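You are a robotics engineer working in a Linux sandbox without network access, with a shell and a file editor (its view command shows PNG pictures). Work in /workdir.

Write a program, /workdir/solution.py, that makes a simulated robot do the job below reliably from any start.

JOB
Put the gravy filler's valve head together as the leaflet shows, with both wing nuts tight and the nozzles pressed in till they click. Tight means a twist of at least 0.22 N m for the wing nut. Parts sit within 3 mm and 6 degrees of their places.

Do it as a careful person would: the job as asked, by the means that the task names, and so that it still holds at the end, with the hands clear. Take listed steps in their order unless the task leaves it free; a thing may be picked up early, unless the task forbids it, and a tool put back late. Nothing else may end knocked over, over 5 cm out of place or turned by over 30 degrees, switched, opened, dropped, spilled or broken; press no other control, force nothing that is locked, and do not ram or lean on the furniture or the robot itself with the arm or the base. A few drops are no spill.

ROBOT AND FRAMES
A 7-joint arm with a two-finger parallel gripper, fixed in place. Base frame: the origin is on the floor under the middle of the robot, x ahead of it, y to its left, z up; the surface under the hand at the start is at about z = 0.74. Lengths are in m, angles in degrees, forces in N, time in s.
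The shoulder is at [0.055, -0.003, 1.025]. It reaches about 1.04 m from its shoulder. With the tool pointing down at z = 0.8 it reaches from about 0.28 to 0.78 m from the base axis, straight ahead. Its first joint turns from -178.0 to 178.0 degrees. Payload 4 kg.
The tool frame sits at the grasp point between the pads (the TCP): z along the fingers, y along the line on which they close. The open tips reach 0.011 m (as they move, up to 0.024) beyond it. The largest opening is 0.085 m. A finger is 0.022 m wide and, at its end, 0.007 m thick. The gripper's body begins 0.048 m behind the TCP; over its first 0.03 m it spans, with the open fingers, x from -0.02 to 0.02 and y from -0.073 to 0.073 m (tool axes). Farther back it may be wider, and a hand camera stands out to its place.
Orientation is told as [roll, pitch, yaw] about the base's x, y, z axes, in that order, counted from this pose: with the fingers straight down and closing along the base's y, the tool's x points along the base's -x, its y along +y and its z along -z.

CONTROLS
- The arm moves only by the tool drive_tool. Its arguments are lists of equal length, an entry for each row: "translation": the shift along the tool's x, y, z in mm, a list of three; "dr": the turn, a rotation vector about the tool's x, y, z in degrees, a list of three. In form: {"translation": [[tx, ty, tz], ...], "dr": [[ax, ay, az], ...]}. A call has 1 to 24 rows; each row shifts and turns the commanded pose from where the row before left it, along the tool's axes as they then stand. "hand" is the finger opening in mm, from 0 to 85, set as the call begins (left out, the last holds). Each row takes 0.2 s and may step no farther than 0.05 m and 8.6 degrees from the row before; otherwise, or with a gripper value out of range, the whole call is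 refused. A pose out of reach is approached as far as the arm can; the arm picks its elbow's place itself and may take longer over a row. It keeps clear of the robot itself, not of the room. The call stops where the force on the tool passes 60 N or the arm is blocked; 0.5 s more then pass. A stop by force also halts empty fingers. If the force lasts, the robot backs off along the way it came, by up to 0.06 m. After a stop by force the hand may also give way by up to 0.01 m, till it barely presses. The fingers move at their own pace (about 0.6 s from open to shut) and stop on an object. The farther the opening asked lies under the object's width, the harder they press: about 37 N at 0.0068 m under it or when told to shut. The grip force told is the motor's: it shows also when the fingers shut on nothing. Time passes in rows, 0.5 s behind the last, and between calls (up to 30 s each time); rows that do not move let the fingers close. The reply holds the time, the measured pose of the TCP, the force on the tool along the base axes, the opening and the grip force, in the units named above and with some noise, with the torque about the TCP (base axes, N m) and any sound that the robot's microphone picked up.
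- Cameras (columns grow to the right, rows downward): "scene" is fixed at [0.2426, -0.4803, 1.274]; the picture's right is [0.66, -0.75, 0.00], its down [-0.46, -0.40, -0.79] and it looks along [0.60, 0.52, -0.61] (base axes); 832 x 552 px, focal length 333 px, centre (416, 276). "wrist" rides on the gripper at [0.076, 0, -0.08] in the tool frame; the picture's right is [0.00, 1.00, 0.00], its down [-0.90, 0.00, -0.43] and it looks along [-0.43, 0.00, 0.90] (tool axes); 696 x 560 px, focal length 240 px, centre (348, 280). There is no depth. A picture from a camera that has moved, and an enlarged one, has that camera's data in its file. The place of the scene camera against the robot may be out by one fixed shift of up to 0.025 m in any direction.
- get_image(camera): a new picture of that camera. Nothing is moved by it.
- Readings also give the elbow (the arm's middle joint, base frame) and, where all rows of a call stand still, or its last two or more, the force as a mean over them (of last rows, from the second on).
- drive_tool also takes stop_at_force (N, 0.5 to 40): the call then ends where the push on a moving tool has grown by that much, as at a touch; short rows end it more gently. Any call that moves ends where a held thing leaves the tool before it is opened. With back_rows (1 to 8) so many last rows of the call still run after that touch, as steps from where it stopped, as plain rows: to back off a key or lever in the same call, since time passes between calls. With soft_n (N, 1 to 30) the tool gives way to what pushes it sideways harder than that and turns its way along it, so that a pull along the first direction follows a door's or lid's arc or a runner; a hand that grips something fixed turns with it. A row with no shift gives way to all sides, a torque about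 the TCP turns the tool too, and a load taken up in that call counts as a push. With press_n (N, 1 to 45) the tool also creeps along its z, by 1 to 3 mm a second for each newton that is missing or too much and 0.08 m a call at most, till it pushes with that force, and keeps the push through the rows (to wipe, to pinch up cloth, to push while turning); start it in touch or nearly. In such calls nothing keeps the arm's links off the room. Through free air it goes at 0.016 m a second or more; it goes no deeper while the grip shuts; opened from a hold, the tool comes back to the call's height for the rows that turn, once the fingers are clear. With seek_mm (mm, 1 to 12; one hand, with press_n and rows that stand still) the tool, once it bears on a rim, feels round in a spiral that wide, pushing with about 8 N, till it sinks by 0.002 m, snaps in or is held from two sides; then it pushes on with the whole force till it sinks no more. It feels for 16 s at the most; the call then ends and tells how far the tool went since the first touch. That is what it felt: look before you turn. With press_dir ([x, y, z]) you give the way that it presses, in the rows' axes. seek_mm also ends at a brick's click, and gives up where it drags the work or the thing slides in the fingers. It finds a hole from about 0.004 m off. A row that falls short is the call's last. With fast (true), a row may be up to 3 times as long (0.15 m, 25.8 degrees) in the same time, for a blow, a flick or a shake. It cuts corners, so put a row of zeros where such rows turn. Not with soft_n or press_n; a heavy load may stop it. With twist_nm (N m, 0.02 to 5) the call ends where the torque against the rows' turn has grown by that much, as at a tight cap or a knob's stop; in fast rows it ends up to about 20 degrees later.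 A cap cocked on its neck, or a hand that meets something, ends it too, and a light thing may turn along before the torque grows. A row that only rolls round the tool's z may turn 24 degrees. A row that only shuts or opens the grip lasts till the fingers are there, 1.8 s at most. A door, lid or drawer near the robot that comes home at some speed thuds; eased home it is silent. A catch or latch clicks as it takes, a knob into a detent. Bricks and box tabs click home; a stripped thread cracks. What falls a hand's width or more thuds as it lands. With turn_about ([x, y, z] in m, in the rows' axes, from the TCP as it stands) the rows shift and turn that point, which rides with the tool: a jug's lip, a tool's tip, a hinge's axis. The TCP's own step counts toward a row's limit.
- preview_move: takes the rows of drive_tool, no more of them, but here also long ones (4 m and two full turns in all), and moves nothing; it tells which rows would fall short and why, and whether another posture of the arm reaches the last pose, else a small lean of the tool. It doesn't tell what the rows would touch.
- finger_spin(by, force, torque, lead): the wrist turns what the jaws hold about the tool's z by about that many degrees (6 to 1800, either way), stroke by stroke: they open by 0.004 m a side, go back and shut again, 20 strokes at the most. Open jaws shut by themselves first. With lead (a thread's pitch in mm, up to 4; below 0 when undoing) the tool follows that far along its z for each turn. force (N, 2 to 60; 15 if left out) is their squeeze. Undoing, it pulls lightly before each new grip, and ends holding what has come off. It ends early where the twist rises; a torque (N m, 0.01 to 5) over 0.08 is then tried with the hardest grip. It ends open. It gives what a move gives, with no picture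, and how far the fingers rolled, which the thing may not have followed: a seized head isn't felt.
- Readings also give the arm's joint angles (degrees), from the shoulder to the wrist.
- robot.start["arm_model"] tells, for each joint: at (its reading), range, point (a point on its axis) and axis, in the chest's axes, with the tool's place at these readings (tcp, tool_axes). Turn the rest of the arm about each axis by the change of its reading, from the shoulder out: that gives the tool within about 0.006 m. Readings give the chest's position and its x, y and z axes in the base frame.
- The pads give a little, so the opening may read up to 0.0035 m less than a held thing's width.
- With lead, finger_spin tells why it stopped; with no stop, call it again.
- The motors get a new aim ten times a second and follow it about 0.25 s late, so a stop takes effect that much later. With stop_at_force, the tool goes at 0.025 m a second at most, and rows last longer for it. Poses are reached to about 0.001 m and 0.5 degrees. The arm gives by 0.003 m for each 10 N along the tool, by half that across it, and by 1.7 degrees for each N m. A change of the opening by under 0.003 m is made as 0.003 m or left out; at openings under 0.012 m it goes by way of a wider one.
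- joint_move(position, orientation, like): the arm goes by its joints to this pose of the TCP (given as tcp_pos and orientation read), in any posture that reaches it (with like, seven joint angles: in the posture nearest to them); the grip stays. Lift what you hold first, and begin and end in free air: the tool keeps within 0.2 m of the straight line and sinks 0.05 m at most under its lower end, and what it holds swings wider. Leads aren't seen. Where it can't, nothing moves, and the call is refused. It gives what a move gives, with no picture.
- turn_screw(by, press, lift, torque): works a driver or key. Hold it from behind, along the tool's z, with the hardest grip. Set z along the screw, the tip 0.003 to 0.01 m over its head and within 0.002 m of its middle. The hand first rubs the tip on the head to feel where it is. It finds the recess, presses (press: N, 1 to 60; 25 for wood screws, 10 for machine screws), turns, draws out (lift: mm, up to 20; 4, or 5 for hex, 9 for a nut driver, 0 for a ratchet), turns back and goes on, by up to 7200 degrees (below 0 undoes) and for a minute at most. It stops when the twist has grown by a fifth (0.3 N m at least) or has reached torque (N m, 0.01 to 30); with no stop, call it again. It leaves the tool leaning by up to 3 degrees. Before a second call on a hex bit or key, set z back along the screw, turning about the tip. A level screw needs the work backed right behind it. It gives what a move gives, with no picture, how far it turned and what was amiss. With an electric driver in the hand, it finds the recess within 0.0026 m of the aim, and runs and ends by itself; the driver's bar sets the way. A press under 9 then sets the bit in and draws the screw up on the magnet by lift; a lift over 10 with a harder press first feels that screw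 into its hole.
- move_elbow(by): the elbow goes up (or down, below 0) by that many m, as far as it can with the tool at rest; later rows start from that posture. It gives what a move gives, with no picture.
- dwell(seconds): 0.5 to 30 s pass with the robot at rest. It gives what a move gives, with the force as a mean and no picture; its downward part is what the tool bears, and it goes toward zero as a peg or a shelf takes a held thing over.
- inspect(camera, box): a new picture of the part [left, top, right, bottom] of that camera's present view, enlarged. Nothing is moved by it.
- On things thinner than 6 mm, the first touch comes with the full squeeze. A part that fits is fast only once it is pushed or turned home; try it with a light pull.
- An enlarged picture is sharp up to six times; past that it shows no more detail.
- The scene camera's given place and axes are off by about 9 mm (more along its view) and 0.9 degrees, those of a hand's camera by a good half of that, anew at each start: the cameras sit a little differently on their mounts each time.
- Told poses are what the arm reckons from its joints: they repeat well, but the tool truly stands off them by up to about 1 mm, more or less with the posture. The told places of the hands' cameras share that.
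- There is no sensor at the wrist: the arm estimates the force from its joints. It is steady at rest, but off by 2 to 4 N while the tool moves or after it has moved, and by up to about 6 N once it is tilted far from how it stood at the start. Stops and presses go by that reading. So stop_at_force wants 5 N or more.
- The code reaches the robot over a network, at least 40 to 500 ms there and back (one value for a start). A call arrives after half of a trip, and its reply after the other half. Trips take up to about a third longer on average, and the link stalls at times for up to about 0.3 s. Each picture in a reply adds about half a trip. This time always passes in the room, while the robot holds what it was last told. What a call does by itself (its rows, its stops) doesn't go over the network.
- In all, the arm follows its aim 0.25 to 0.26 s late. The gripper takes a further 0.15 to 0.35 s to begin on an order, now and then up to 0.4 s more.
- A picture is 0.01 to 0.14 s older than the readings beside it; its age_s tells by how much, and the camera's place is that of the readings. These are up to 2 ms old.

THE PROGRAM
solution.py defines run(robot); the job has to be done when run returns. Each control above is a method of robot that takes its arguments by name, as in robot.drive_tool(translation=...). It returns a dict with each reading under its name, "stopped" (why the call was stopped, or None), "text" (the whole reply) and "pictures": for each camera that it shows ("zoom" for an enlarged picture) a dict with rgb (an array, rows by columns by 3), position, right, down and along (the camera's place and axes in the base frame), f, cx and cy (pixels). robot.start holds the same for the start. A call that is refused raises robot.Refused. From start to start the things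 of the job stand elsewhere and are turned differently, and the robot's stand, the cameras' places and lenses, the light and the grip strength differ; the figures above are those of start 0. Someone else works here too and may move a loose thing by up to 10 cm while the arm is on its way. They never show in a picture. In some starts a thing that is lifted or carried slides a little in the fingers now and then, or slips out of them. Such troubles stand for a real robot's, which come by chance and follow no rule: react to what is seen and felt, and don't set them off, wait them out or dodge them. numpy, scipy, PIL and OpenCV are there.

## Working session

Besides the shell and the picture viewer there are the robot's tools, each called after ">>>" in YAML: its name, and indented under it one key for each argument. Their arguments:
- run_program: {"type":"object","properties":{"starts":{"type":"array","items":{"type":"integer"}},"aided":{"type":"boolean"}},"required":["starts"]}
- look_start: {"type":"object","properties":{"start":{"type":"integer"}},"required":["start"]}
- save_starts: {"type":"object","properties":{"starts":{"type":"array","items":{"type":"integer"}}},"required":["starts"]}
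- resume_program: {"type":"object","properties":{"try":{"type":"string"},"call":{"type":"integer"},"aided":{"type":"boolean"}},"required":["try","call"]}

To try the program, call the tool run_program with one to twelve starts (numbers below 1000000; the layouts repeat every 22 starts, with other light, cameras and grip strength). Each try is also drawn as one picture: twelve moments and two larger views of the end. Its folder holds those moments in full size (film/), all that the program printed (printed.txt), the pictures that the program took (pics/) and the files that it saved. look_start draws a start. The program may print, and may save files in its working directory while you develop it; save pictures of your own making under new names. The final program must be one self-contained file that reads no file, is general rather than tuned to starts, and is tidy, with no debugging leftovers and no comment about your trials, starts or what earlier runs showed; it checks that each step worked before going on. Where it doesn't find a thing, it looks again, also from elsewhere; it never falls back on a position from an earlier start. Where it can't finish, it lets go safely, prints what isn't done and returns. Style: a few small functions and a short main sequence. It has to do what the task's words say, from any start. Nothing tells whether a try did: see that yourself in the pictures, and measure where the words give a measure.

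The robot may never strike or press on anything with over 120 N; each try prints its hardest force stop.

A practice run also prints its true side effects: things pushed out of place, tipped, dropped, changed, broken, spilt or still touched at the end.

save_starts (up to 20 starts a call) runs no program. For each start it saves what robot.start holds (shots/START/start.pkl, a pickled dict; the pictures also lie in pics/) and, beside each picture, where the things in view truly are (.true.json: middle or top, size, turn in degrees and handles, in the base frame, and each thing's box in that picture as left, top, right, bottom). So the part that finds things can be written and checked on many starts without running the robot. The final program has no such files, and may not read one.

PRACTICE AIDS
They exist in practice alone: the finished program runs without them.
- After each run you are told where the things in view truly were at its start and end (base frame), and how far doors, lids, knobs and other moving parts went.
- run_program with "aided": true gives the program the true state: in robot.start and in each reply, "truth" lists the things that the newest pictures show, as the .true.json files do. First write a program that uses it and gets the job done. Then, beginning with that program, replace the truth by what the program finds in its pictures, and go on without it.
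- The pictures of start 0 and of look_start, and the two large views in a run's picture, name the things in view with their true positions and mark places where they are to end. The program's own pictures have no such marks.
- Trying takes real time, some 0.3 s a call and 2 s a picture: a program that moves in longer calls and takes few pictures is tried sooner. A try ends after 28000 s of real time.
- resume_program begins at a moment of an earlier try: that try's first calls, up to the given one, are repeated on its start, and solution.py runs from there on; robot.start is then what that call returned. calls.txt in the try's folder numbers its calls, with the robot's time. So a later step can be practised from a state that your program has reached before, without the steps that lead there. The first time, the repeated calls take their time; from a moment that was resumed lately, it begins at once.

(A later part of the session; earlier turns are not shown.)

```bash
cd /workdir && cat src/65_bench.py src/70_plan.py
```

```text
# ---------------------------------------------------------------- what lies where

# In the body's frame: the middles of the pictures that cover the bench, and of the spots in each.
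TILES = np.array([(u, v, 15) for u in range(-475, 476, 190) for v in (-190, -30, 130, 290)[::(-1) ** (u % 4 // 2)]])
SPOTS = np.array([(u, v, 0) for u in (-63, 0, 63) for v in (-54, 0, 54)])

# From roomy to tight: the gap beside a part for each finger, the gap kept to other things, and the cost.
FITS = [(6, 5, 0.0), (4, 3, 0.5), (3, 2, 1.2), (2, 1, 2.5)]


def spacing(a, b):
    """Level distance between points."""
    return np.linalg.norm((np.asarray(a) - b)[..., :2], axis=-1)


def locate(view, shape, T, span, reach, cell=2.5, firm=SLIDING):
    """The best fit of a shape within `reach` and `span` degrees of a pose."""
    poses = spun(pose(turn(Z, -span) @ T[:3, :3], T[:3, 3]), 1.5, 2 * span + 1)
    fits = [(score, refine([view], shape, T, (2 * cell, cell, cell, 1.3, 0.9), firm))
            for score, T in matches(view, shape, poses, reach, cell, 6)]
    _, T = max(((score + agreement(view, shape, T), T) for score, T in fits), key=first)
    return Thing(shape, T, score=agreement(view, shape, T))


class Bench:
    """The furniture, the loose parts and the fitted ones, as last seen."""

    def __init__(self, camera, body):
        self.camera, self.arm, self.body, self.table = camera, camera.arm, Thing(BODY, body), body[2, 3]
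        self.loose, self.fitted, self.failures, self.last_seen = [], [], [], {}
        view = self.overview([self.body])
        self.leaflet = Thing(LEAFLET_ROOM, locate(view, LEAFLET, body @ pose(turn(X, 60), (0, 260, 5)), 25, 130).T)
        self.low = [locate(view, board, body @ pose(p=(x, 60, 0)), 30, 90) for board, x in zip(BOARDS, (-300, 300))]
        self.low.append(Thing(MOUNTING, body))
        self.low.append(self.find_rest(*self.find_cover()))
        for tile in TILES:
            self.sweep(tile)

    def overview(self, masks):
        T, point = overview(self.camera, heading(self.body.p))
        self.arm.travel(T, hand=85)
        view = self.camera.shoot(point, 1)
        hide([view], masks)
        return view

    def relief(self, margin=1, leaving=()):
        things = [self.body, self.leaflet, *self.low, *self.fitted, *(part for part in self.loose if part.score > 0.3)]
        return Relief(self.table, [thing for thing in things if thing not in leaving], margin)

    def reliefs(self, part):
        return [self.relief(margin, [part]) for _, margin, _ in FITS]

    def those(self, kind):
        return [part for part in self.fitted if part.kind is kind]

    def unfit(self, part):
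        """Count a part as loose again."""
        self.fitted.remove(part)
        self.loose.append(part)

    def small(self):
        return [part for part in self.loose if part.kind is not COVERS]

    def find_cover(self):
        """The cover, and the close views that show it. It is sought near its stand, on the body, and farther off."""
        for y, z, span, reach in ((140, 18, 40, 100), (0, 100, 15, 40), (140, 18, 90, 200), (140, 18, 90, 300)):
            masks = [self.body, *self.fitted] if y else []
            T = locate(self.overview(masks), COVER, self.body.T @ pose(p=(0, y, z)), span, reach, firm=RESTING).T
            views = two_sides(self.camera, T[:3, 3], 2.0)
            hide(views, masks)
            T = polished(views, COVERS, locate(views[0], COVER, T, 6, 15, 1.5, FREE).T)
            cover = Thing(COVER, T, COVERS, likeness(views, COVERS, T))
            if cover.score > 0.35:
                self.loose = [*self.small(), cover]
                return cover, views
        raise Trouble("the cover is not to be seen")

    def find_rest(self, cover, views):
        """The stand under the cover. What shows of it is told from shadows by its colour."""
        view = views[0]
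        hide([view], [cover, self.leaflet, *self.low], 2)
        view.log, view.slopes = view.log - view.log.mean(2, keepdims=True), {}
        under = pose(turn(Z, heading(cover.T[:3, 0])), np.r_[cover.p[:2], self.table])
        rest = locate(view, REST, under, 45, 100, 1.5)
        return rest if rest.score > 0.27 else Thing(REST, under)

    def update(self, views, spots, least, masked):
        """Replace what is known around these spots by the parts that the views show at least so well."""
        tall = [self.body, *self.fitted, *(part for part in self.loose if part.kind is COVERS)]
        for board in self.low[:2]:
            board.T = refine(views, board.shape, board.T, (3, 1.5, 0.9), (2, 2, 1e4, 1e7, 1e7, 3e4))
        hide(views, [self.leaflet] + tall * masked)
        hide_edges(views, self.low + tall)
        kept = [part for part in self.small() if np.abs(part.p - spots)[:, :2].max(1).min() > 29]
        seen = scan(views, self.relief(leaving=self.small()), spots, [part for part in self.small() if part not in kept])
        seen = [part for part in seen if part.score > least
                and not any(other.kind is part.kind and gap(part.T, other.T) < 6 for other in self.fitted)]
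        self.loose = [part for part in self.loose if part.kind is COVERS]
        for part in best_first(seen + kept):
            if all(spacing(part.p, other.p) > 12 for other in self.small()):
                self.loose.append(part)

    def sweep(self, tile, masked=True):
        view = picture(self.camera, apply(self.body.T, tile), 380, 2.0)
        self.update([view], apply(self.body.T, tile + SPOTS), 0.26, masked)

    def beside(self, point, reach):
        """A point, and the middles of the loose parts near it."""
        return np.array([point, *(part.p for part in self.small() if 25 < spacing(part.p, point) < reach)])

    def look_for(self, kind, point):
        """See the parts at and beside a point from two sides; gives the one of this kind that is there, or None."""
        self.update(two_sides(self.camera, point), self.beside(point, 70), 0.35, False)
        return next((part for part in self.small() if part.kind is kind and spacing(part.p, point) < 25), None)

    def promise(self, part):
        return part.score - 0.2 * sum(spacing(T[:3, 3], part.p) < 35 for T in self.failures)

    def find(self, kind):
        """A loose part of this kind, seen just now. If no promising one is known, the bench is searched anew."""
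        if kind is COVERS:
            cover, views = self.find_cover()
            self.update(views, self.beside(cover.p, 110), 0.35, False)
            return cover
        for offset, least in (((0, 0, 0), 0.05), ((95, 80, 0), -0.6), ((-95, -80, 0), -np.inf)):
            tiles = list(TILES + offset)
            while tiles:
                while known := [part for part in self.loose if part.kind is kind and self.promise(part) > least]:
                    point = max(known, key=self.promise).p
                    if part := self.look_for(kind, point):
                        return part
                    self.last_seen[kind] = point
                tiles.sort(key=lambda tile: spacing(apply(self.body.T, tile), self.last_seen.get(kind, self.body.p)))
                self.sweep(tiles.pop(0), masked=False)
        raise Trouble(f"no {kind.name} is left to be seen")

    def free_spots(self, part):
        """Three roomy places on the table between the robot and the body."""
        relief, chosen = self.relief(leaving=[part]), []
        room = ndimage.distance_transform_edt(relief.map <= self.table + 1)
        spots = apply(self.body.T, [(u, v, 0) for u in range(-420, 421, 20) for v in range(-150, -69, 20)])
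        for spot in sorted(spots, key=lambda p: 0.3 * abs(np.hypot(*p[:2]) - 540) - min(room[relief.cells(p)], 80)):
            if room[relief.cells(spot)] > 35 and all(spacing(spot, other) > 110 for other in chosen):
                chosen.append(spot)
        return chosen[:3]


# ---------------------------------------------------------------- choosing grips

@dataclass(eq=False)
class Grip:
    """The tool's pose in a part's frame."""
    G: np.ndarray
    kind: Kind
    waist: Waist
    weakness: float = 0.0

    def corners(self):
        """The corners of the barely open hand, in the part's frame."""
        boxes = fingers(self.waist.width, FITS[-1][0]) + PALM
        return np.float32(apply(self.G, [corner for box in boxes for corner in itertools.product(*box)]))


@dataclass(eq=False)
class Stop:
    """One end of a move: the part's pose, the fingers' opening, and what speaks against it."""
    T: np.ndarray = None
    opening: float = 0.0
    cost: float = np.inf


@dataclass(eq=False)
class Move:
    grip: Grip = None
    start: Stop = None
    end: Stop = None
    cost: float = np.inf


@functools.cache
def grips(kind):
    """The grips that put enough of the pads on a waist of the part, and none on a wider place."""
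    found = []
    for waist in kind.waists:
        T, tip, half = pose(waist.R, waist.middle), fingertip(waist.width), waist.length / 2
        line, cloud = np.outer(np.arange(0.25 - half, half, 0.5), Z), apply(inv(T), kind.shape.cloud)
        wider = cloud[np.abs(np.abs(cloud[:, 1]) - waist.width / 2 - 8) < 7]
        limit = 0 if kind.round and waist.rough else 90 if kind.reversible else 135 if kind.leans else 45
        for pitch, roll, aside, depth in itertools.product(
                np.arange(-limit, limit + 1, 7.5), (0, 180)[:1 + waist.rough], (0, -3.5, 3.5, -7, 7, -8.5, 8.5),
                np.arange(4 - half, 14, max(1.5, half / 5))):
            G = pose(turn(Y, pitch) @ DOWN @ turn(Z, roll)) @ pose(p=(aside, 0, depth - tip))
            on_pad, fouls = (np.minimum(11 - np.abs(P[:, 0]), tip - P[:, 2])
                             for P in (apply(inv(G), line), apply(inv(G), wider)))
            covered = 0.5 * np.clip(on_pad / 3, 0, 1).sum()
            if covered > 3.4 and np.all(fouls < -1.5):
                found.append(Grip(T @ G, kind, waist, waist.weakness + 6 / min(covered, 16) + abs(aside) / 20))
    return found


def box_points(boxes, step):
    """Points all over some boxes."""
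    grids = [np.stack(np.meshgrid(*(np.linspace(a, b, 2 + int(abs(b - a) / step)) for a, b in box)), -1) for box in boxes]
    return np.concatenate([grid[~ndimage.binary_erosion(np.ones(grid.shape[:3]))] for grid in grids])


@functools.cache
def hand_points(width, stroke):
    """Points all over the hand, as each finger opens from this width by `stroke`; and on the open pads alone."""
    boxes = fingers(width, stroke)
    return (np.concatenate([box_points(boxes[:4], 4), box_points(boxes[4:] + PALM + FITTINGS, 10)]),
            box_points(fingers(width + 2 * stroke)[:4], 3))


def way_out(T):
    """The most nearly upward direction that runs along the pads."""
    return unit(Z - T[..., :3, 1] * T[..., 2, 1:2])


def strain(tools):
    """How awkward these tool poses are; infinite where the arm can't take them."""
    tilt, cant = np.degrees([np.arccos(np.clip(-tools[..., 2, 2], -1, 1)), np.arcsin(np.clip(tools[..., 2, 1], -1, 1))])
    left, down = np.zeros(tilt.shape), (tilt < 66) & (np.abs(cant) < 47)
    left[down] = slack(tools[down])
    left[left > 0] = np.minimum(left[left > 0], 5 + slack(raised(tools[left > 0], HOVER)))
    return np.where(left > 0, (tilt / 60) ** 2 + (cant / 25) ** 2 + np.clip(1 - left / 15, 0, 1), np.inf)


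def awkwardness(choices, poses, relief):
    """For each grip and each pose of its part, the strain; infinite also where a corner of the hand fouls something."""
    G = np.array([grip.G for grip in choices]).reshape(-1, 1, 4, 4)
    costs = np.concatenate([strain(poses @ some) for some in np.array_split(G, 1 + len(G) * len(poses) // 40000)])
    for grip, row in zip(choices, costs):
        able = np.flatnonzero(row < np.inf)
        row[able[relief.headroom(apply(poses[able], grip.corners)) < 2]] = np.inf
    return costs


def repeats(tools, failures):
    """A cost for tool poses that are like those of tries that failed."""
    return sum(np.clip(2 - apart(tools, T) / 25, 0, 2) for T in failures if gap(tools, T).min() < 50)


def clear(grip, T, stroke, relief):
    """Whether the hand gets to and from a part at T without touching it or anything else."""
    tool, (hand, pads) = T @ grip.G, hand_points(grip.waist.width, stroke)
    out, hand = way_out(tool), apply(tool, hand)
    if any(relief.headroom(hand + far * out) < 2 for far in (0, 12, 28, 50)):
        return False
    swept = apply(grip.G, pads) + np.arange(0, 30, 4)[:, None, None] * (out @ T[:3, :3])
    return not grip.kind.shape.holds(swept, -1).any()


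def roomiest(grip, poses, costs, reliefs, limit=99):
    """Of these poses of the part, the best for the grip that leaves the hand clear and costs under `limit`."""
    best = Stop()
    for (stroke, _, cost), relief in zip(FITS, reliefs):
        for i in np.argsort(costs):
            if costs[i] + cost >= min(best.cost, limit):
                break
            if clear(grip, poses[i], stroke, relief):
                best = Stop(poses[i], grip.waist.width + 2 * stroke, costs[i] + cost)
    return best


def goals(kind, places):
    """Every pose in which such a part fills one of the places, and a cost of nothing for each."""
    turns = spun(np.eye(4), 30, 180 if kind is NUTS else 1)
    poses = np.reshape([kind.alike(T @ R) for T in places for R in turns], (-1, 4, 4))
    return poses, np.zeros(len(poses))


def parking(bench, part, places, reliefs):
    """Poses on free spots or on its stand for a part that has to be taken anew, and what the way on from each costs."""
    kind, options = part.kind, []
    if kind is COVERS:
        return kind.alike(raised(bench.low[-1].T, 18)), np.full(2, 3.0)
    for spot, (tilt, extra) in itertools.product(bench.free_spots(part), kind.parks):
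        for T in shifted(kind.postures(tilt)[::2], spot):
            rest = T if tilt > 45 else shifted(pose(turn(Z, heading(T[:3, 0]))) @ kind.postures(0)[0], spot)
            onward = plan(Thing(kind.shape, rest, kind), *goals(kind, places), reliefs, bench.failures)
            options += [(like, 1.5 + extra + min(onward.cost, 9)) for like in kind.alike(T)]
    return np.array([T for T, _ in options]).reshape(-1, 4, 4), np.array([cost for _, cost in options])


def plan(part, poses, costs, reliefs, failures):
    """The best move of a part to one of the poses, unlike the tries that failed."""
    choices, sources, best = grips(part.kind), part.kind.alike(part.T), Move()
    picks = awkwardness(choices, sources, reliefs[-1]) + np.array([[grip.weakness] for grip in choices])
    picks += repeats(sources @ np.array([grip.G for grip in choices])[:, None], failures)
    usable = np.flatnonzero(picks.min(1) < np.inf)
    puts = awkwardness([choices[i] for i in usable], poses, reliefs[-1]) + costs
    puts[np.ix_(np.array([choices[i].waist.rough for i in usable], bool), costs == 0)] = np.inf
    cheapest = puts.min(1, initial=np.inf)
    for n in np.argsort(picks[usable].min(1) + cheapest):
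        grip = choices[usable[n]]
        start = roomiest(grip, sources, picks[usable[n]], reliefs, min(best.cost, 99) - cheapest[n])
        end = roomiest(grip, poses, puts[n], reliefs, min(best.cost, 99) - start.cost)
        if end.cost < np.inf:
            best = Move(grip, start, end, start.cost + end.cost)
    return best


def next_move(bench, part, places):
    """The best move of a part straight into a place, or else to where it can be taken anew."""
    reliefs = bench.reliefs(part)
    move = plan(part, *goals(part.kind, places), reliefs, bench.failures)
    if move.cost < 5:
        return move
    aside = plan(part, *parking(bench, part, places, reliefs), reliefs, bench.failures)
    return aside if aside.cost < move.cost else move


def drag_shifts(bench, part):
    """Level shifts that are open to a hemmed-in or distant part: those after which it can be taken, else the most freeing."""
    relief, cloud = bench.relief(0, [part, bench.low[-1]] if part.kind is COVERS else [part]), part.cloud[::5]
    reliefs = bench.reliefs(part)
    low, tall = (ndimage.distance_transform_edt(relief.map < cloud[:, 2].min() + height) for height in (3, 35))

    def overlap(shift):
        return np.sum(cloud[:, 2] < relief.height(cloud + shift) - 2)

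    def gain(shift):
        cells, far = relief.cells(cloud + shift), np.hypot(*(part.p + shift)[:2])
        return min(low[cells].min(), 30) + min(tall[cells].min(), 80) - 0.5 * max(far, 680)

    def cost(shift):
        T = shifted(part.T, shift)
        T = raised(T, max(0, -reliefs[-1].headroom(apply(T, part.shape.cloud))) * (part.kind is COVERS))
        return min(plan(Thing(part.shape, T, part.kind), T[None], np.ones(1), reliefs, []).cost, 20) - gain(shift) / 15

    shifts = [shift for far in (20, 40) for shift in polar(far, np.arange(0, 360, 20))
              if all(overlap(share * shift) <= overlap(0) + 2 for share in (0.15, 0.3, 0.6, 1))]
    return sorted(shifts, key=cost)


def drag_plan(bench, part):
    """A pose with the shut fingers behind the part, or else on top of it, and their way from there; or None."""
    own, relief, hand = Relief(bench.table, [part], 2), bench.relief(2, [part]), hand_points(0, 0)[0]
    top, options, best = part.cloud[:, 2].max(), [], (np.inf, None)
    tools = np.array([hand_pose(heading(part.p) + yaw, tilt, np.r_[part.p[:2], top]) @ pose(p=-fingertip(0) * Z)
                      for yaw in range(-135, 136, 15) for tilt in range(-30, 51, 10)])
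    for rank, shift in enumerate(drag_shifts(bench, part)[:6]):
        ahead, side = unit(shift), unit(np.cross(Z, shift))
        for back, aside in itertools.product(range(0, 41, 8), (0, -7, 7)):
            poses = shifted(tools, aside * side - back * ahead)
            costs = strain(poses) + repeats(poses, bench.failures) + 0.3 * rank + abs(aside) / 20
            options += [(cost, T, shift, ahead, side) for cost, T in zip(costs, poses) if cost < np.inf]
    for cost, T, shift, ahead, side in sorted(options, key=first):
        if cost >= best[0]:
            break
        points = apply(T, hand)
        lane = points[np.abs((points - part.p) @ side) < 3]
        if len(lane):
            tip, over = lane[lane[:, 2].argmin()], points[own.height(points) > bench.table]
            way = shift + max((part.p - tip) @ ahead - 14, 0) * ahead
            free = min(relief.headroom(points + share * way) for share in np.linspace(0, 1, 6)) - 3
            drop = min(free, own.headroom(over) + 3 if len(over) else free)
            bite = top - tip[2] + drop
            T, cost = raised(T, -drop), cost + max(14 - bite, 0) / 3
            if bite > 2 and cost < best[0] and (tip - part.p) @ ahead < 2 and min(slack(T), slack(shifted(T, way))) > 0:
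                best = cost, (T, way)
    return best[1]
```

```bash
cd /workdir && cat src/80_moves.py src/85_nuts.py src/90_main.py
```

```text
# ---------------------------------------------------------------- handling parts

def close_up(camera, T, shape):
    """A picture filled by a part at T, from where the hand is."""
    far = gap(camera.arm.T @ camera.mount, T)
    return camera.shoot(T[:3, 3], np.clip(far / (1.2 * shape.radius + 18), 1, 6))


def take(bench, grip, start):
    """Pick up the part that was seen at the start of a move; gives its pose in the tool's frame, or None."""
    arm, kind = bench.arm, grip.kind
    out = way_out(start.T @ grip.G)
    if arm.travel(shifted(start.T @ grip.G, HOVER * out), hand=start.opening):
        return None
    view = close_up(bench.camera, start.T, kind.shape)
    T = refine([view], kind.shape, start.T, (2, 1.3, 0.9, 0.6), (10, 10, 60, 1e5, 1e5, 1e4))
    if agreement(view, kind.shape, T) < 0.25:
        return None
    tool = T @ grip.G
    if not (arm.ease(shifted(tool, 12 * out)) or arm.ease(tool, 3, 8)) or gap(arm.T, tool) < 2:
        hold = shifted(inv(grip.G), (inv(arm.T) @ tool)[:3, 3] * (1, 0, 1))
        arm.grip(grip.waist.width - 9)
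        if abs(arm.width - grip.waist.width) < 2.5 and not arm.go(shifted(arm.aim, HOVER * out), stride=5, stop_at_force=20):
            return hold
    arm.grip(start.opening)
    arm.go(shifted(tool, HOVER * out))


SURE = 0.45   # the agreement from which a held part is taken not to have slid
SLIDES = list(itertools.product((0, -5, 5, -10, 10), (0, -4, 4, 8), (0, -13, 13, -26, 26)))   # along x and z, and in pitch


def in_hand(bench, kind, hold):
    """The held part's pose in the tool's frame as the camera shows it, or None.

    In doubt a second picture is taken before another background, to tell the part's edges from the rest."""
    arm, here = bench.arm, bench.arm.aim
    view = close_up(bench.camera, arm.T @ hold, kind.shape)

    def fit(x, z, pitch):
        guess = view.tool @ pose(turn(Y, pitch) @ hold[:3, :3], hold[:3, 3] + (x, 0, z))
        T = refine([view], kind.shape, guess, firm=(1, 3, 1, 1e6, 100, 1e6), axes=view.tool[:3, :3])
        return agreement(view, kind.shape, T), T

    score, T = fit(0, 0, 0)
    if score < SURE:
        arm.go(raised(here, 30), shifted(here, polar(20, heading(bench.body.p) + 45, 30)))
        view.keep_shared(close_up(bench.camera, arm.T @ hold, kind.shape))
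        arm.go(raised(here, 30), here)
        (score, T), slid = fit(0, 0, 0), max((fit(*slide) for slide in SLIDES), key=first)
        score, T = slid if slid[0] > score + 0.06 else (score, T)
    seen = inv(view.tool) @ T
    seen[1, 3] = hold[1, 3]
    return None if score < 0.2 or not arm.holding() else seen if apart(seen, hold) > 4 else blend(hold, seen, 0.5)


def let_go(arm, opening):
    """Stop pressing, open the fingers and rise."""
    arm.go(arm.T)
    arm.grip(opening)
    arm.go(raised(arm.aim, HOVER), stride=15)


def set_down(bench, hold, end):
    """Lower the held part onto the table at the end of a move and let go of it; tells whether it got there."""
    arm, tool = bench.arm, end.T @ inv(hold)
    if arm.travel(raised(tool, HOVER)):
        return False
    arm.ease(raised(tool, 8)) or arm.ease(raised(tool, -3), 1.5, 5)
    let_go(arm, end.opening)
    return True


def insert(bench, kind, hold, end):
    """Slide the held part down into its place, feeling for it if it catches; tells whether it is well in."""
    arm, tool, near = bench.arm, end.T @ inv(hold), min(kind.entry / 3, 4)

    def short():
        return arm.T[2, 3] - tool[2, 3]

    arm.ease(raised(tool, kind.entry + 5)) or arm.ease(raised(tool, -2), 1.5, 6)
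    if near < short() < kind.entry + 3:
        arm.go(arm.aim, press_n=10, seek_mm=4, press_dir=(-Z @ arm.T[:3, :3]).tolist())
    if short() <= near:
        return True
    arm.go(raised(tool, short()))   # back over the middle, or it would draw the part under it out too
    return False


def fills(kind, T, place):
    """Whether such a part at T sits in a place, with the play that it has there."""
    tilt = angle(T[:3, 2], Z)
    return gap(T, place) < 3.5 and (min(tilt, 180 - tilt) if kind.reversible else tilt) < 7 + kind.vague


def presence(views, kind, place):
    """How well the views show such a part in a place. A clear one goes by its edges alone."""
    T = refine(views, kind.shape, place, (4, 3, 2, 1.3, 0.9, 0.6), (0.1, 0.1, 1, 10, 10, 100))
    score = np.mean([agreement(view, kind.shape, T) for view in views]) if kind.shape.clear else likeness(views, kind, T)
    return score * fills(kind, T, place)


def in_place(bench, kind, place):
    """Whether such a part is seen in a place from where the hand is or, in doubt, from two sides."""
    return (presence([close_up(bench.camera, place, kind.shape)], kind, place) > 0.55
            or presence(two_sides(bench.camera, place[:3, 3]), kind, place) > 0.35)


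def drag(bench, part):
    """Push or draw a part out into the open with the shut fingers."""
    arm, way = bench.arm, drag_plan(bench, part)
    bench.failures.append(way[0] if way else part.T)
    if way and not arm.travel(raised(way[0], HOVER), hand=0):
        arm.ease(raised(way[0], 25)) or arm.ease(way[0], 2, 9)
        arm.go(shifted(arm.aim, way[1]), stride=4, stop_at_force=25)
        arm.go(raised(arm.aim, HOVER), stride=15)
        part.T = shifted(part.T, 0.6 * way[1])


def sags(bench, hold):
    """Whether the held cover hangs askew in the fingers, so that it could sweep the tubes off."""
    seen = in_hand(bench, COVERS, hold)
    return seen is None or angle(seen[:3, 0], hold[:3, 0]) > 10


def deliver(bench, move, hold):
    """Carry the held part over its place, look at it and put it in; tells whether it got there."""
    arm, kind = bench.arm, move.grip.kind
    if kind is COVERS and sags(bench, hold) or arm.travel(raised(move.end.T @ inv(hold), HOVER)):
        return False
    seen = in_hand(bench, kind, hold)
    return seen is not None and insert(bench, kind, seen, move.end)


def way_back(bench, part, move, places):
    """Where to set down a held part that didn't get into its place: on a free spot, else where it came from."""
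    reliefs = bench.reliefs(part)
    poses, costs = parking(bench, part, places, reliefs)
    end = roomiest(move.grip, poses, strain(poses @ move.grip.G) + costs, reliefs)
    return end if end.cost < np.inf else move.start


def advance(bench, part, places):
    """Bring a part into one of the places, or a step nearer to it; tells whether it is seen in a place."""
    arm, move = bench.arm, next_move(bench, part, places)
    if move.cost == np.inf:
        return drag(bench, part)
    hold, end = take(bench, move.grip, move.start), move.end
    if hold is None:
        bench.failures.append(move.start.T @ move.grip.G)
        return False
    if any(gap(T, end.T) < 1 for T in places):
        if deliver(bench, move, hold):
            let_go(arm, end.opening)
            part.T = end.T
            return in_place(bench, part.kind, end.T)
        arm.upset, end = True, way_back(bench, part, move, places)
    for stop in (end, move.start):
        if arm.holding() and set_down(bench, hold, stop):
            part.T = stop.T
            return False
    part.T = arm.T @ hold
    arm.put_down()
    return False


def fit(bench, kind, places):
    """Find a part of this kind and bring it into one of these places, or nearer to it."""
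    part = bench.find(kind)
    if any(fills(kind, part.T, place) for place in places) or advance(bench, part, places):
        bench.loose.remove(part)
        bench.fitted.append(part)
    else:
        bench.last_seen[kind] = part.p


def buried(bench, part):
    """Whether a later part or the cover, even a loose one, lies over a fitted part."""
    later = bench.fitted[bench.fitted.index(part) + 1:]
    return (any(spacing(other.p, part.p) < 5 for other in later)
            or any(other.kind is COVERS and spacing(other.p, bench.body.p) < 40 for other in later + bench.loose))


def review(bench):
    """After a mishap, check the fitted parts from the top down. One that stands askew is laid aside, to see the next."""
    for part in bench.fitted[::-1]:
        if not part.fast and not buried(bench, part):
            bench.arm.travel(hand_pose(heading(part.p), 0, np.r_[part.p[:2], CARRY]), hand=85)
            if not in_place(bench, part.kind, part.T):
                bench.unfit(part)
                if askew := bench.look_for(part.kind, part.p):
                    advance(bench, askew, [])
    bench.arm.upset = False


def right_cover(bench):
    """If the cover has slid off its stand, lay it back while no tubes are in the hand's way."""
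    for _ in range(5):
        cover = bench.find(COVERS)
        if cover.p[2] > bench.table + 15.5:
            return
        advance(bench, cover, [])


# ---------------------------------------------------------------- the wing nuts

PITCH = 1.25     # of the studs' thread
TWIST = 0.5      # N m at which a nut counts as tight, with a margin for the reading's noise
HUB, SPAN = 18.7, 56.0   # across a nut's hub, and an opening that clears its wings


def over_nut(nut, yaw):
    """The tool pointing down with its camera toward `yaw` and its fingertips beside a nut's hub."""
    return hand_pose(yaw, 0, nut.p + (fingertip(HUB) - 8) * Z)


def wrist_for(nut):
    """The last joint's angle that lines the pads up with a nut's wings and leaves room for a stroke."""
    return (heading(nut.T[:3, 0]) - heading(nut.p) + 60) % 180 - 60


def gauge(bench, nut):
    """See a nut on its stud from both sides of the cover; gives the gap between the two, or None if it is gone."""
    views = []
    for side in (-90, 90):
        bench.arm.travel(raised(over_nut(nut, heading(bench.body.T[:3, 1]) + side), HOVER + 6), hand=85)
        views.append(bench.camera.shoot(nut.p, 2.5))
    fits = [refine(views, NUT, matches(views[0], NUT, spun(pose(p=nut.p + up * Z), 6, 180), 4, 0.7)[0][1],
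                   (2, 1.3, 0.9, 0.6, 0.6), (0.1, 0.1, 0.01, 1e3, 1e3, 1)) for up in (-3, 0, 3, 6)]
    score, T = max(((likeness(views, NUTS, T), T) for T in fits), key=first)
    if score < 0.3:
        return bench.unfit(nut)
    nut.T = T
    hide(views, [nut])
    cover = refine(views, COVER, bench.those(COVERS)[0].T, (2, 1.3, 0.9, 0.6), (1, 1, 0.01, 1e7, 1e7, 1e5))
    return nut.p[2] - cover[2, 3] - 18.5


def screw(arm, nut, degrees, pace):
    """Turn a nut clockwise with its wings between the fingers, `pace` degrees a row; tells whether it went tight."""
    stop = None
    arm.travel(raised(over_nut(nut, heading(nut.p) + wrist_for(nut)), 30), hand=SPAN)
    while degrees > 10 and not stop:
        wrist = wrist_for(nut)
        stroke = min(degrees, wrist + 110, 180)
        arm.roll(posture(arm.aim)[6] - wrist, 23)
        arm.ease(over_nut(nut, heading(nut.p) + wrist))
        arm.grip(HUB - 10)
        arm.go(raised(arm.aim, -1))
        stop = arm.roll(stroke, pace, twist_nm=TWIST)
        turned = wrist - posture(arm.T)[6]
        nut.T = pose(turn(Z, -turned) @ nut.T[:3, :3], nut.p - turned / 360 * PITCH * Z)
        degrees -= stroke
        arm.grip(SPAN)
    arm.go(raised(arm.aim, HOVER))
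    return "torque" in str(stop)


def run_down(bench, nut):
    """Spin a nut well onto its stud, but not down to the cover, which it would lever up; tells whether it is there."""
    for _ in range(5):
        left = gauge(bench, nut)
        if left is None or left < 4.2:
            return left is not None
        screw(bench.arm, nut, 360 * min((left - 2) / PITCH, 4), 23)
    raise Trouble("a wing nut doesn't follow its thread")


def tighten(bench, nuts):
    """Run both nuts down, then turn them in turn, so that the cover stays level, till both are tight on it."""
    if all(run_down(bench, nut) for nut in nuts):
        in_a_row = 0
        for nut in nuts * 12:
            in_a_row = in_a_row + 1 if screw(bench.arm, nut, 240, 5) else 0
            if in_a_row == 4:
                break
        for nut in nuts:
            left = gauge(bench, nut)
            nut.fast = in_a_row == 4 and left is not None and left < 2.2


# ---------------------------------------------------------------- the nozzles

NOZZLE_HOME = 113.0   # the height of its middle above the table


def press(bench, nozzle):
    """Press on a nozzle with the shut fingertips, harder each time, till it clicks or is seen to be home."""
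    arm, home = bench.arm, pose(p=np.r_[nozzle.p[:2], bench.table + NOZZLE_HOME])
    tool = hand_pose(heading(nozzle.p), 0, home[:3, 3] + (22 + fingertip(0)) * Z)
    arm.travel(raised(tool, 20), hand=0)
    clicks = arm.clicks
    for force in (30, 38, 45):
        arm.ease(tool, 2, 6)
        arm.follow([arm.aim] * 10, press_n=force)
        down = arm.T[2, 3] < tool[2, 3] + 2.5
        arm.go(raised(tool, 20), stride=10)
        if down and arm.clicks > clicks:
            break
    else:
        arm.go(raised(tool, HOVER), hand=85)
        if not in_place(bench, NOZZLES, home if down else nozzle.T):
            return bench.unfit(nozzle)
    if down:
        nozzle.T, nozzle.fast = home, True


def press_home(bench, nozzles):
    for nozzle in nozzles:
        if not nozzle.fast:
            press(bench, nozzle)


# ---------------------------------------------------------------- the job

@dataclass(frozen=True)
class Step:
    """A kind of part, its places along the body, the height at which its middle comes to rest, and what makes it fast."""
    kind: Kind
    xs: tuple
    height: float
    fasten: object = None

    def done(self, bench):
        return sum(part.fast or not self.fasten for part in bench.those(self.kind)) == len(self.xs)

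    def vacant(self, bench):
        places = [bench.body.T @ pose(p=(x, 0, self.height)) for x in self.xs]
        return [T for T in places if not any(spacing(part.p, T[:3, 3]) < 5 for part in bench.those(self.kind))]


LEAFLET_STEPS = [Step(SEATS, POCKETS, 41), Step(POPPETS, POCKETS, 57), Step(SPRINGS, POCKETS, 74.6),
                 Step(TUBES, POCKETS, 64.5), Step(COVERS, (0,), 95), Step(NUTS, STUDS, 121, tighten),
                 Step(NOZZLES, POCKETS, 117, press_home)]


def undone(bench):
    return [step for step in LEAFLET_STEPS if bench is None or not step.done(bench)]


def assemble(bench):
    """Work at the first of the leaflet's steps that isn't done, till there is none."""
    tries = collections.Counter()
    while steps := undone(bench):
        step, places = steps[0], steps[0].vacant(bench)
        tries[step, bool(places)] += 1
        if tries[step, bool(places)] > (30 if places else 4):
            raise Trouble(f"a {step.kind.name} won't go home")
        if places:
            fit(bench, step.kind, places)
        else:
            step.fasten(bench, bench.those(step.kind))
        if bench.arm.upset:
            review(bench)


def run(robot):
    arm, bench = Arm(robot), None
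    try:
        camera = Camera(arm)
        bench = Bench(camera, calibrate(camera, find_body(camera)))
        right_cover(bench)
        assemble(bench)
        print("The valve head is together: the wing nuts are tight and the nozzles are home.")
    except (Trouble, robot.Refused) as trouble:
        print(f"Stopped: {trouble}. Steps not done:", ", ".join(step.kind.name for step in undone(bench)))
    arm.put_down()
    arm.go(aloft(raised(arm.aim, 2 * HOVER)))
```

```bash
cd /workdir && grep -n "" runs/027_start94/trace.txt | sed -n 560,585p | cut -c1-300; grep -n "c5[4-9][0-9] " runs/027_start94/log.txt | cut -c1-260 | head -50; ls runs/027_start94 | head -30; ls runs | tail -15
```

```text
560:560 w1470 t1232 dwell {'seconds': 0.8} p[562.5, -206.0, 933.7] o[0.0, 12.1, 166.0] F[0.4, 0.4, -3.7] M[-0.32, -0.17, 0.19] w85.2 g0.1 q[1, 32, 38, 91, -29, 53, 33] 
561:561 w1471 inspect {'camera': 'wrist', 'box': [193.54, 141.43, 387.32, 297.35]} 
562:562 w1474 t1234 drive_tool {'translation': 4, 'hand': 85} p[594.1, -80.1, 933.3] o[0.2, 12.1, 166.0] F[-2.6, -1.0, -2.9] M[-0.07, -0.47, 0.25] w85.2 g0.0 q[18, 33, 40, 92, -26, 52, 16] 
563:563 w1476 t1236 dwell {'seconds': 0.8} p[593.9, -80.3, 933.1] o[0.0, 12.1, 166.1] F[-2.5, -0.9, -2.7] M[-0.03, -0.47, 0.25] w85.2 g0.0 q[18, 33, 40, 92, -27, 52, 16] 
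564:564 w1477 inspect {'camera': 'wrist', 'box': [312.27, 140.98, 506.05, 296.9]} 
565:565 w1532 t1267 drive_tool {'translation': 19, 'hand': 54.3} p[638.9, -154.1, 929.8] o[-4.6, -7.6, -86.0] F[-0.3, -0.2, -2.1] M[-0.08, -0.02, 0.23] w54.4 g0.0 q[-4, 47, 15, 58, -2, 78, 109] 
566:566 w1533 t1269 drive_tool {'translation': 3} p[638.9, -154.4, 819.3] o[-4.7, -7.6, -86.1] F[0.7, -1.4, -0.6] M[0.11, 0.16, 0.21] w54.4 g0.0 q[-4, 53, 15, 66, -4, 64, 108] 
567:567 w1534 t1271 dwell {'seconds': 0.8} p[638.8, -154.5, 819.4] o[-4.6, -7.6, -86.1] F[0.8, -1.4, -0.5] M[0.17, 0.19, 0.23] w54.4 g0.1 q[-4, 53, 15, 66, -4, 64, 108] 
568:568 w1535 inspect {'camera': 'wrist', 'box': [254.7, 197.55, 444.51, 350.27]} 
569:569 w1538 t1274 drive_tool {'translation': 8, 'stop_at_force': 12} p[634.4, -154.5, 781.4] o[-4.7, -7.6, -86.1] F[1.3, -1.2, 0.9] M[0.2, 0.15, 0.12] w54.4 g0.0 q[-4, 56, 14, 69, -4, 58, 108] 
570:570 w1539 t1276 drive_tool {'translation': 4, 'stop_at_force': 8} p[635.0, -154.8, 770.5] o[-4.6, -7.6, -86.1] F[-0.1, -0.9, 1.0] M[0.18, 0.0, 0.31] w54.4 g0.0 q[-4, 57, 14, 69, -4, 57, 108] 
571:571 w1541 t1278 drive_tool {'translation': 1, 'hand': 33.3} p[635.1, -154.8, 770.7] o[-4.6, -7.6, -86.1] F[0.2, -0.8, 1.3] M[0.16, 0.02, 0.32] w42.8 g23.4 q[-4, 57, 14, 69, -4, 57, 108] 
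572:572 w1545 t1281 drive_tool {'translation': 10, 'stop_at_force': 20} p[638.7, -155.3, 820.6] o[-4.6, -7.6, -86.1] F[0.8, 0.2, -3.8] M[-0.01, 0.02, 0.12] w42.8 g24.0 q[-4, 53, 14, 66, -3, 64, 108] 
573:573 w1550 t1286 drive_tool {'translation': 24} p[484.4, 277.2, 930.3] o[40.6, 32.9, 162.2] F[-0.4, -1.8, -2.1] M[-0.04, -0.17, 0.41] w42.8 g24.6 q[78, 65, 62, 63, -6, 91, -60] 
574:574 w1553 t1289 drive_tool {'translation': 6} p[411.8, 354.5, 929.5] o[0.2, 60.5, 120.2] F[1.3, -1.7, -3.7] M[-0.33, -0.19, 0.33] w33.2 g0.1 q[96, 75, 73, 65, -9, 91, -99] heard: thud | stopped in row 6: the held thing left the tool; the commanded pose is now the measured one
575:575 w1554 t1290 drive_tool {'translation': 1} p[411.9, 354.4, 929.6] o[0.3, 60.4, 120.2] F[1.3, -1.7, -3.7] M[-0.35, -0.19, 0.32] w33.2 g0.1 q[96, 75, 73, 65, -9, 91, -99] heard: thud, thud
576:576 w1557 t1296 drive_tool {'translation': 17, 'hand': 85} p[550.1, -0.6, 931.1] o[-0.2, 0.1, 179.8] F[-0.7, 0.8, -1.6] M[-0.12, 0.05, 0.1] w85.2 g0.1 q[23, 33, 38, 89, -22, 65, 19] 
577:577 w1559 t1298 dwell {'seconds': 0.8} p[550.0, -0.3, 930.8] o[0.0, 0.1, 179.7] F[-0.9, 1.2, -1.6] M[-0.16, 0.04, 0.12] w85.2 g0.1 q[23, 34, 38, 89, -22, 65, 19] 
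578:578 w1560 inspect {'camera': 'wrist', 'box': [49.68, 25.89, 651.41, 510.04]} 
579:579 w1562 t1301 drive_tool {'translation': 9, 'hand': 85} p[395.4, -260.7, 942.2] o[-0.1, 4.6, 154.2] F[0.2, 0.5, -2.1] M[-0.31, 0.04, 0.17] w85.2 g0.1 q[-4, 24, 49, 105, -23, 57, 36] 
580:580 w1563 t1303 dwell {'seconds': 0.8} p[395.3, -260.7, 942.2] o[0.0, 4.5, 154.3] F[0.1, 0.4, -2.1] M[-0.3, 0.05, 0.18] w85.2 g0.1 q[-3, 24, 49, 105, -23, 56, 36] 
581:581 w1564 inspect {'camera': 'wrist', 'box': [190.1, 103.1, 383.88, 259.01]} 
582:582 w1566 t1306 drive_tool {'translation': 4, 'hand': 85} p[452.0, -144.4, 942.0] o[0.0, 4.5, 154.3] F[-0.3, -0.9, -2.0] M[0.04, 0.08, 0.24] w85.2 g0.0 q[16, 22, 49, 107, -21, 55, 16] 
583:583 w1567 t1308 dwell {'seconds': 0.8} p[451.1, -144.6, 942.1] o[0.0, 4.5, 154.3] F[-0.7, -0.4, -1.8] M[-0.02, 0.0, 0.22] w85.2 g0.1 q[16, 22, 49, 107, -21, 55, 16] 
584:584 w1568 inspect {'camera': 'wrist', 'box': [313.38, 102.46, 507.16, 258.37]} 
585:585 w1607 t1335 drive_tool {'translation': 22, 'hand': 22.3} p[474.1, -216.1, 929.6] o[-4.2, -6.1, -72.4] F[-0.8, -0.4, -1.4] M[-0.16, -0.05, 0.36] w22.8 g0.1 q[-11, 28, 17, 94, 0, 58, 134] 
116:c545  take True agree 0.77 moved [0.06, -0.23, -0.01] w 48.0
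117:c547    scores first 0.77 nominal 0.67 best 0.67
118:c547  hand True agree 0.67 d [-0.3, -0.1, 0.5] pitch -0.1 true [-0.2, 0.1, 1.3]
119:c551    scores first 0.67 nominal 0.67 best 0.67
120:c551  hand True agree 0.67 d [-0.2, -0.1, 0.5] pitch -0.2 true [0.4, 0.2, 1.2]
121:c553  insert True [0.9, 0.1, 0.2] [-0.4, 0.8, 0.7] 
122:c558  placed 1 cov score 0.74 [0.5, -0.3, 0.1] true[1.1, 0.1, -0.7] t0
123:c564 FIND wing nut [633.0, -157.0, 750.0] t 90 s 0.66 true[0.3, -0.2, -1.2] t90 6s
124:c564  plan w 42.3 tilts 9 60 open 54.3 54.3 cost 1.38 3.72 to [420.0, 340.0, 756.0] 22 19s
125:c572  take True agree 0.74 moved [0.0, -0.11, 0.01] w 42.8
126:c574  TRAVEL STOP stopped in row 6: the held thing left the tool; the commanded pose is now the measured one [412.0, 355.0, 929.0]
127:c574  set down False
128:c578  placed 1 cov score 0.65 [0.9, 0.6, -0.3] true[1.1, 0.1, -0.7] t0
129:c578  REVIEWED 13
130:c584 FIND wing nut [487.0, -232.0, 750.0] t 90 s 0.69 true[-0.2, -0.8, -1.2] t90 2s
131:c584  plan w 10.3 tilts 8 61 open 22.3 22.3 cost 1.9 4.13 to [400.0, 420.0, 756.0] 22 19s
132:c592  take True agree 0.6 moved [0.01, 0.01, -0.0] w 11.6
calls.txt
film
film.png
hold141.pkl
hold166.pkl
hold226.pkl
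hold262.pkl
hold294.pkl
hold368.pkl
hold393.pkl
hold419.pkl
hold444.pkl
hold469.pkl
hold495.pkl
hold521.pkl
hold547.pkl
hold551.pkl
hold618.pkl
log.txt
pics
printed.txt
solution.py
state114.pkl
state123.pkl
state148.pkl
state173.pkl
state195.pkl
state233.pkl
state243.pkl
state269.pkl
025_start81
025_start82
026_start65
027_start84
027_start86
027_start87
027_start88
027_start90
027_start93
027_start94
027_start95
027_start96
027_start97
027_start98
027_start99
```

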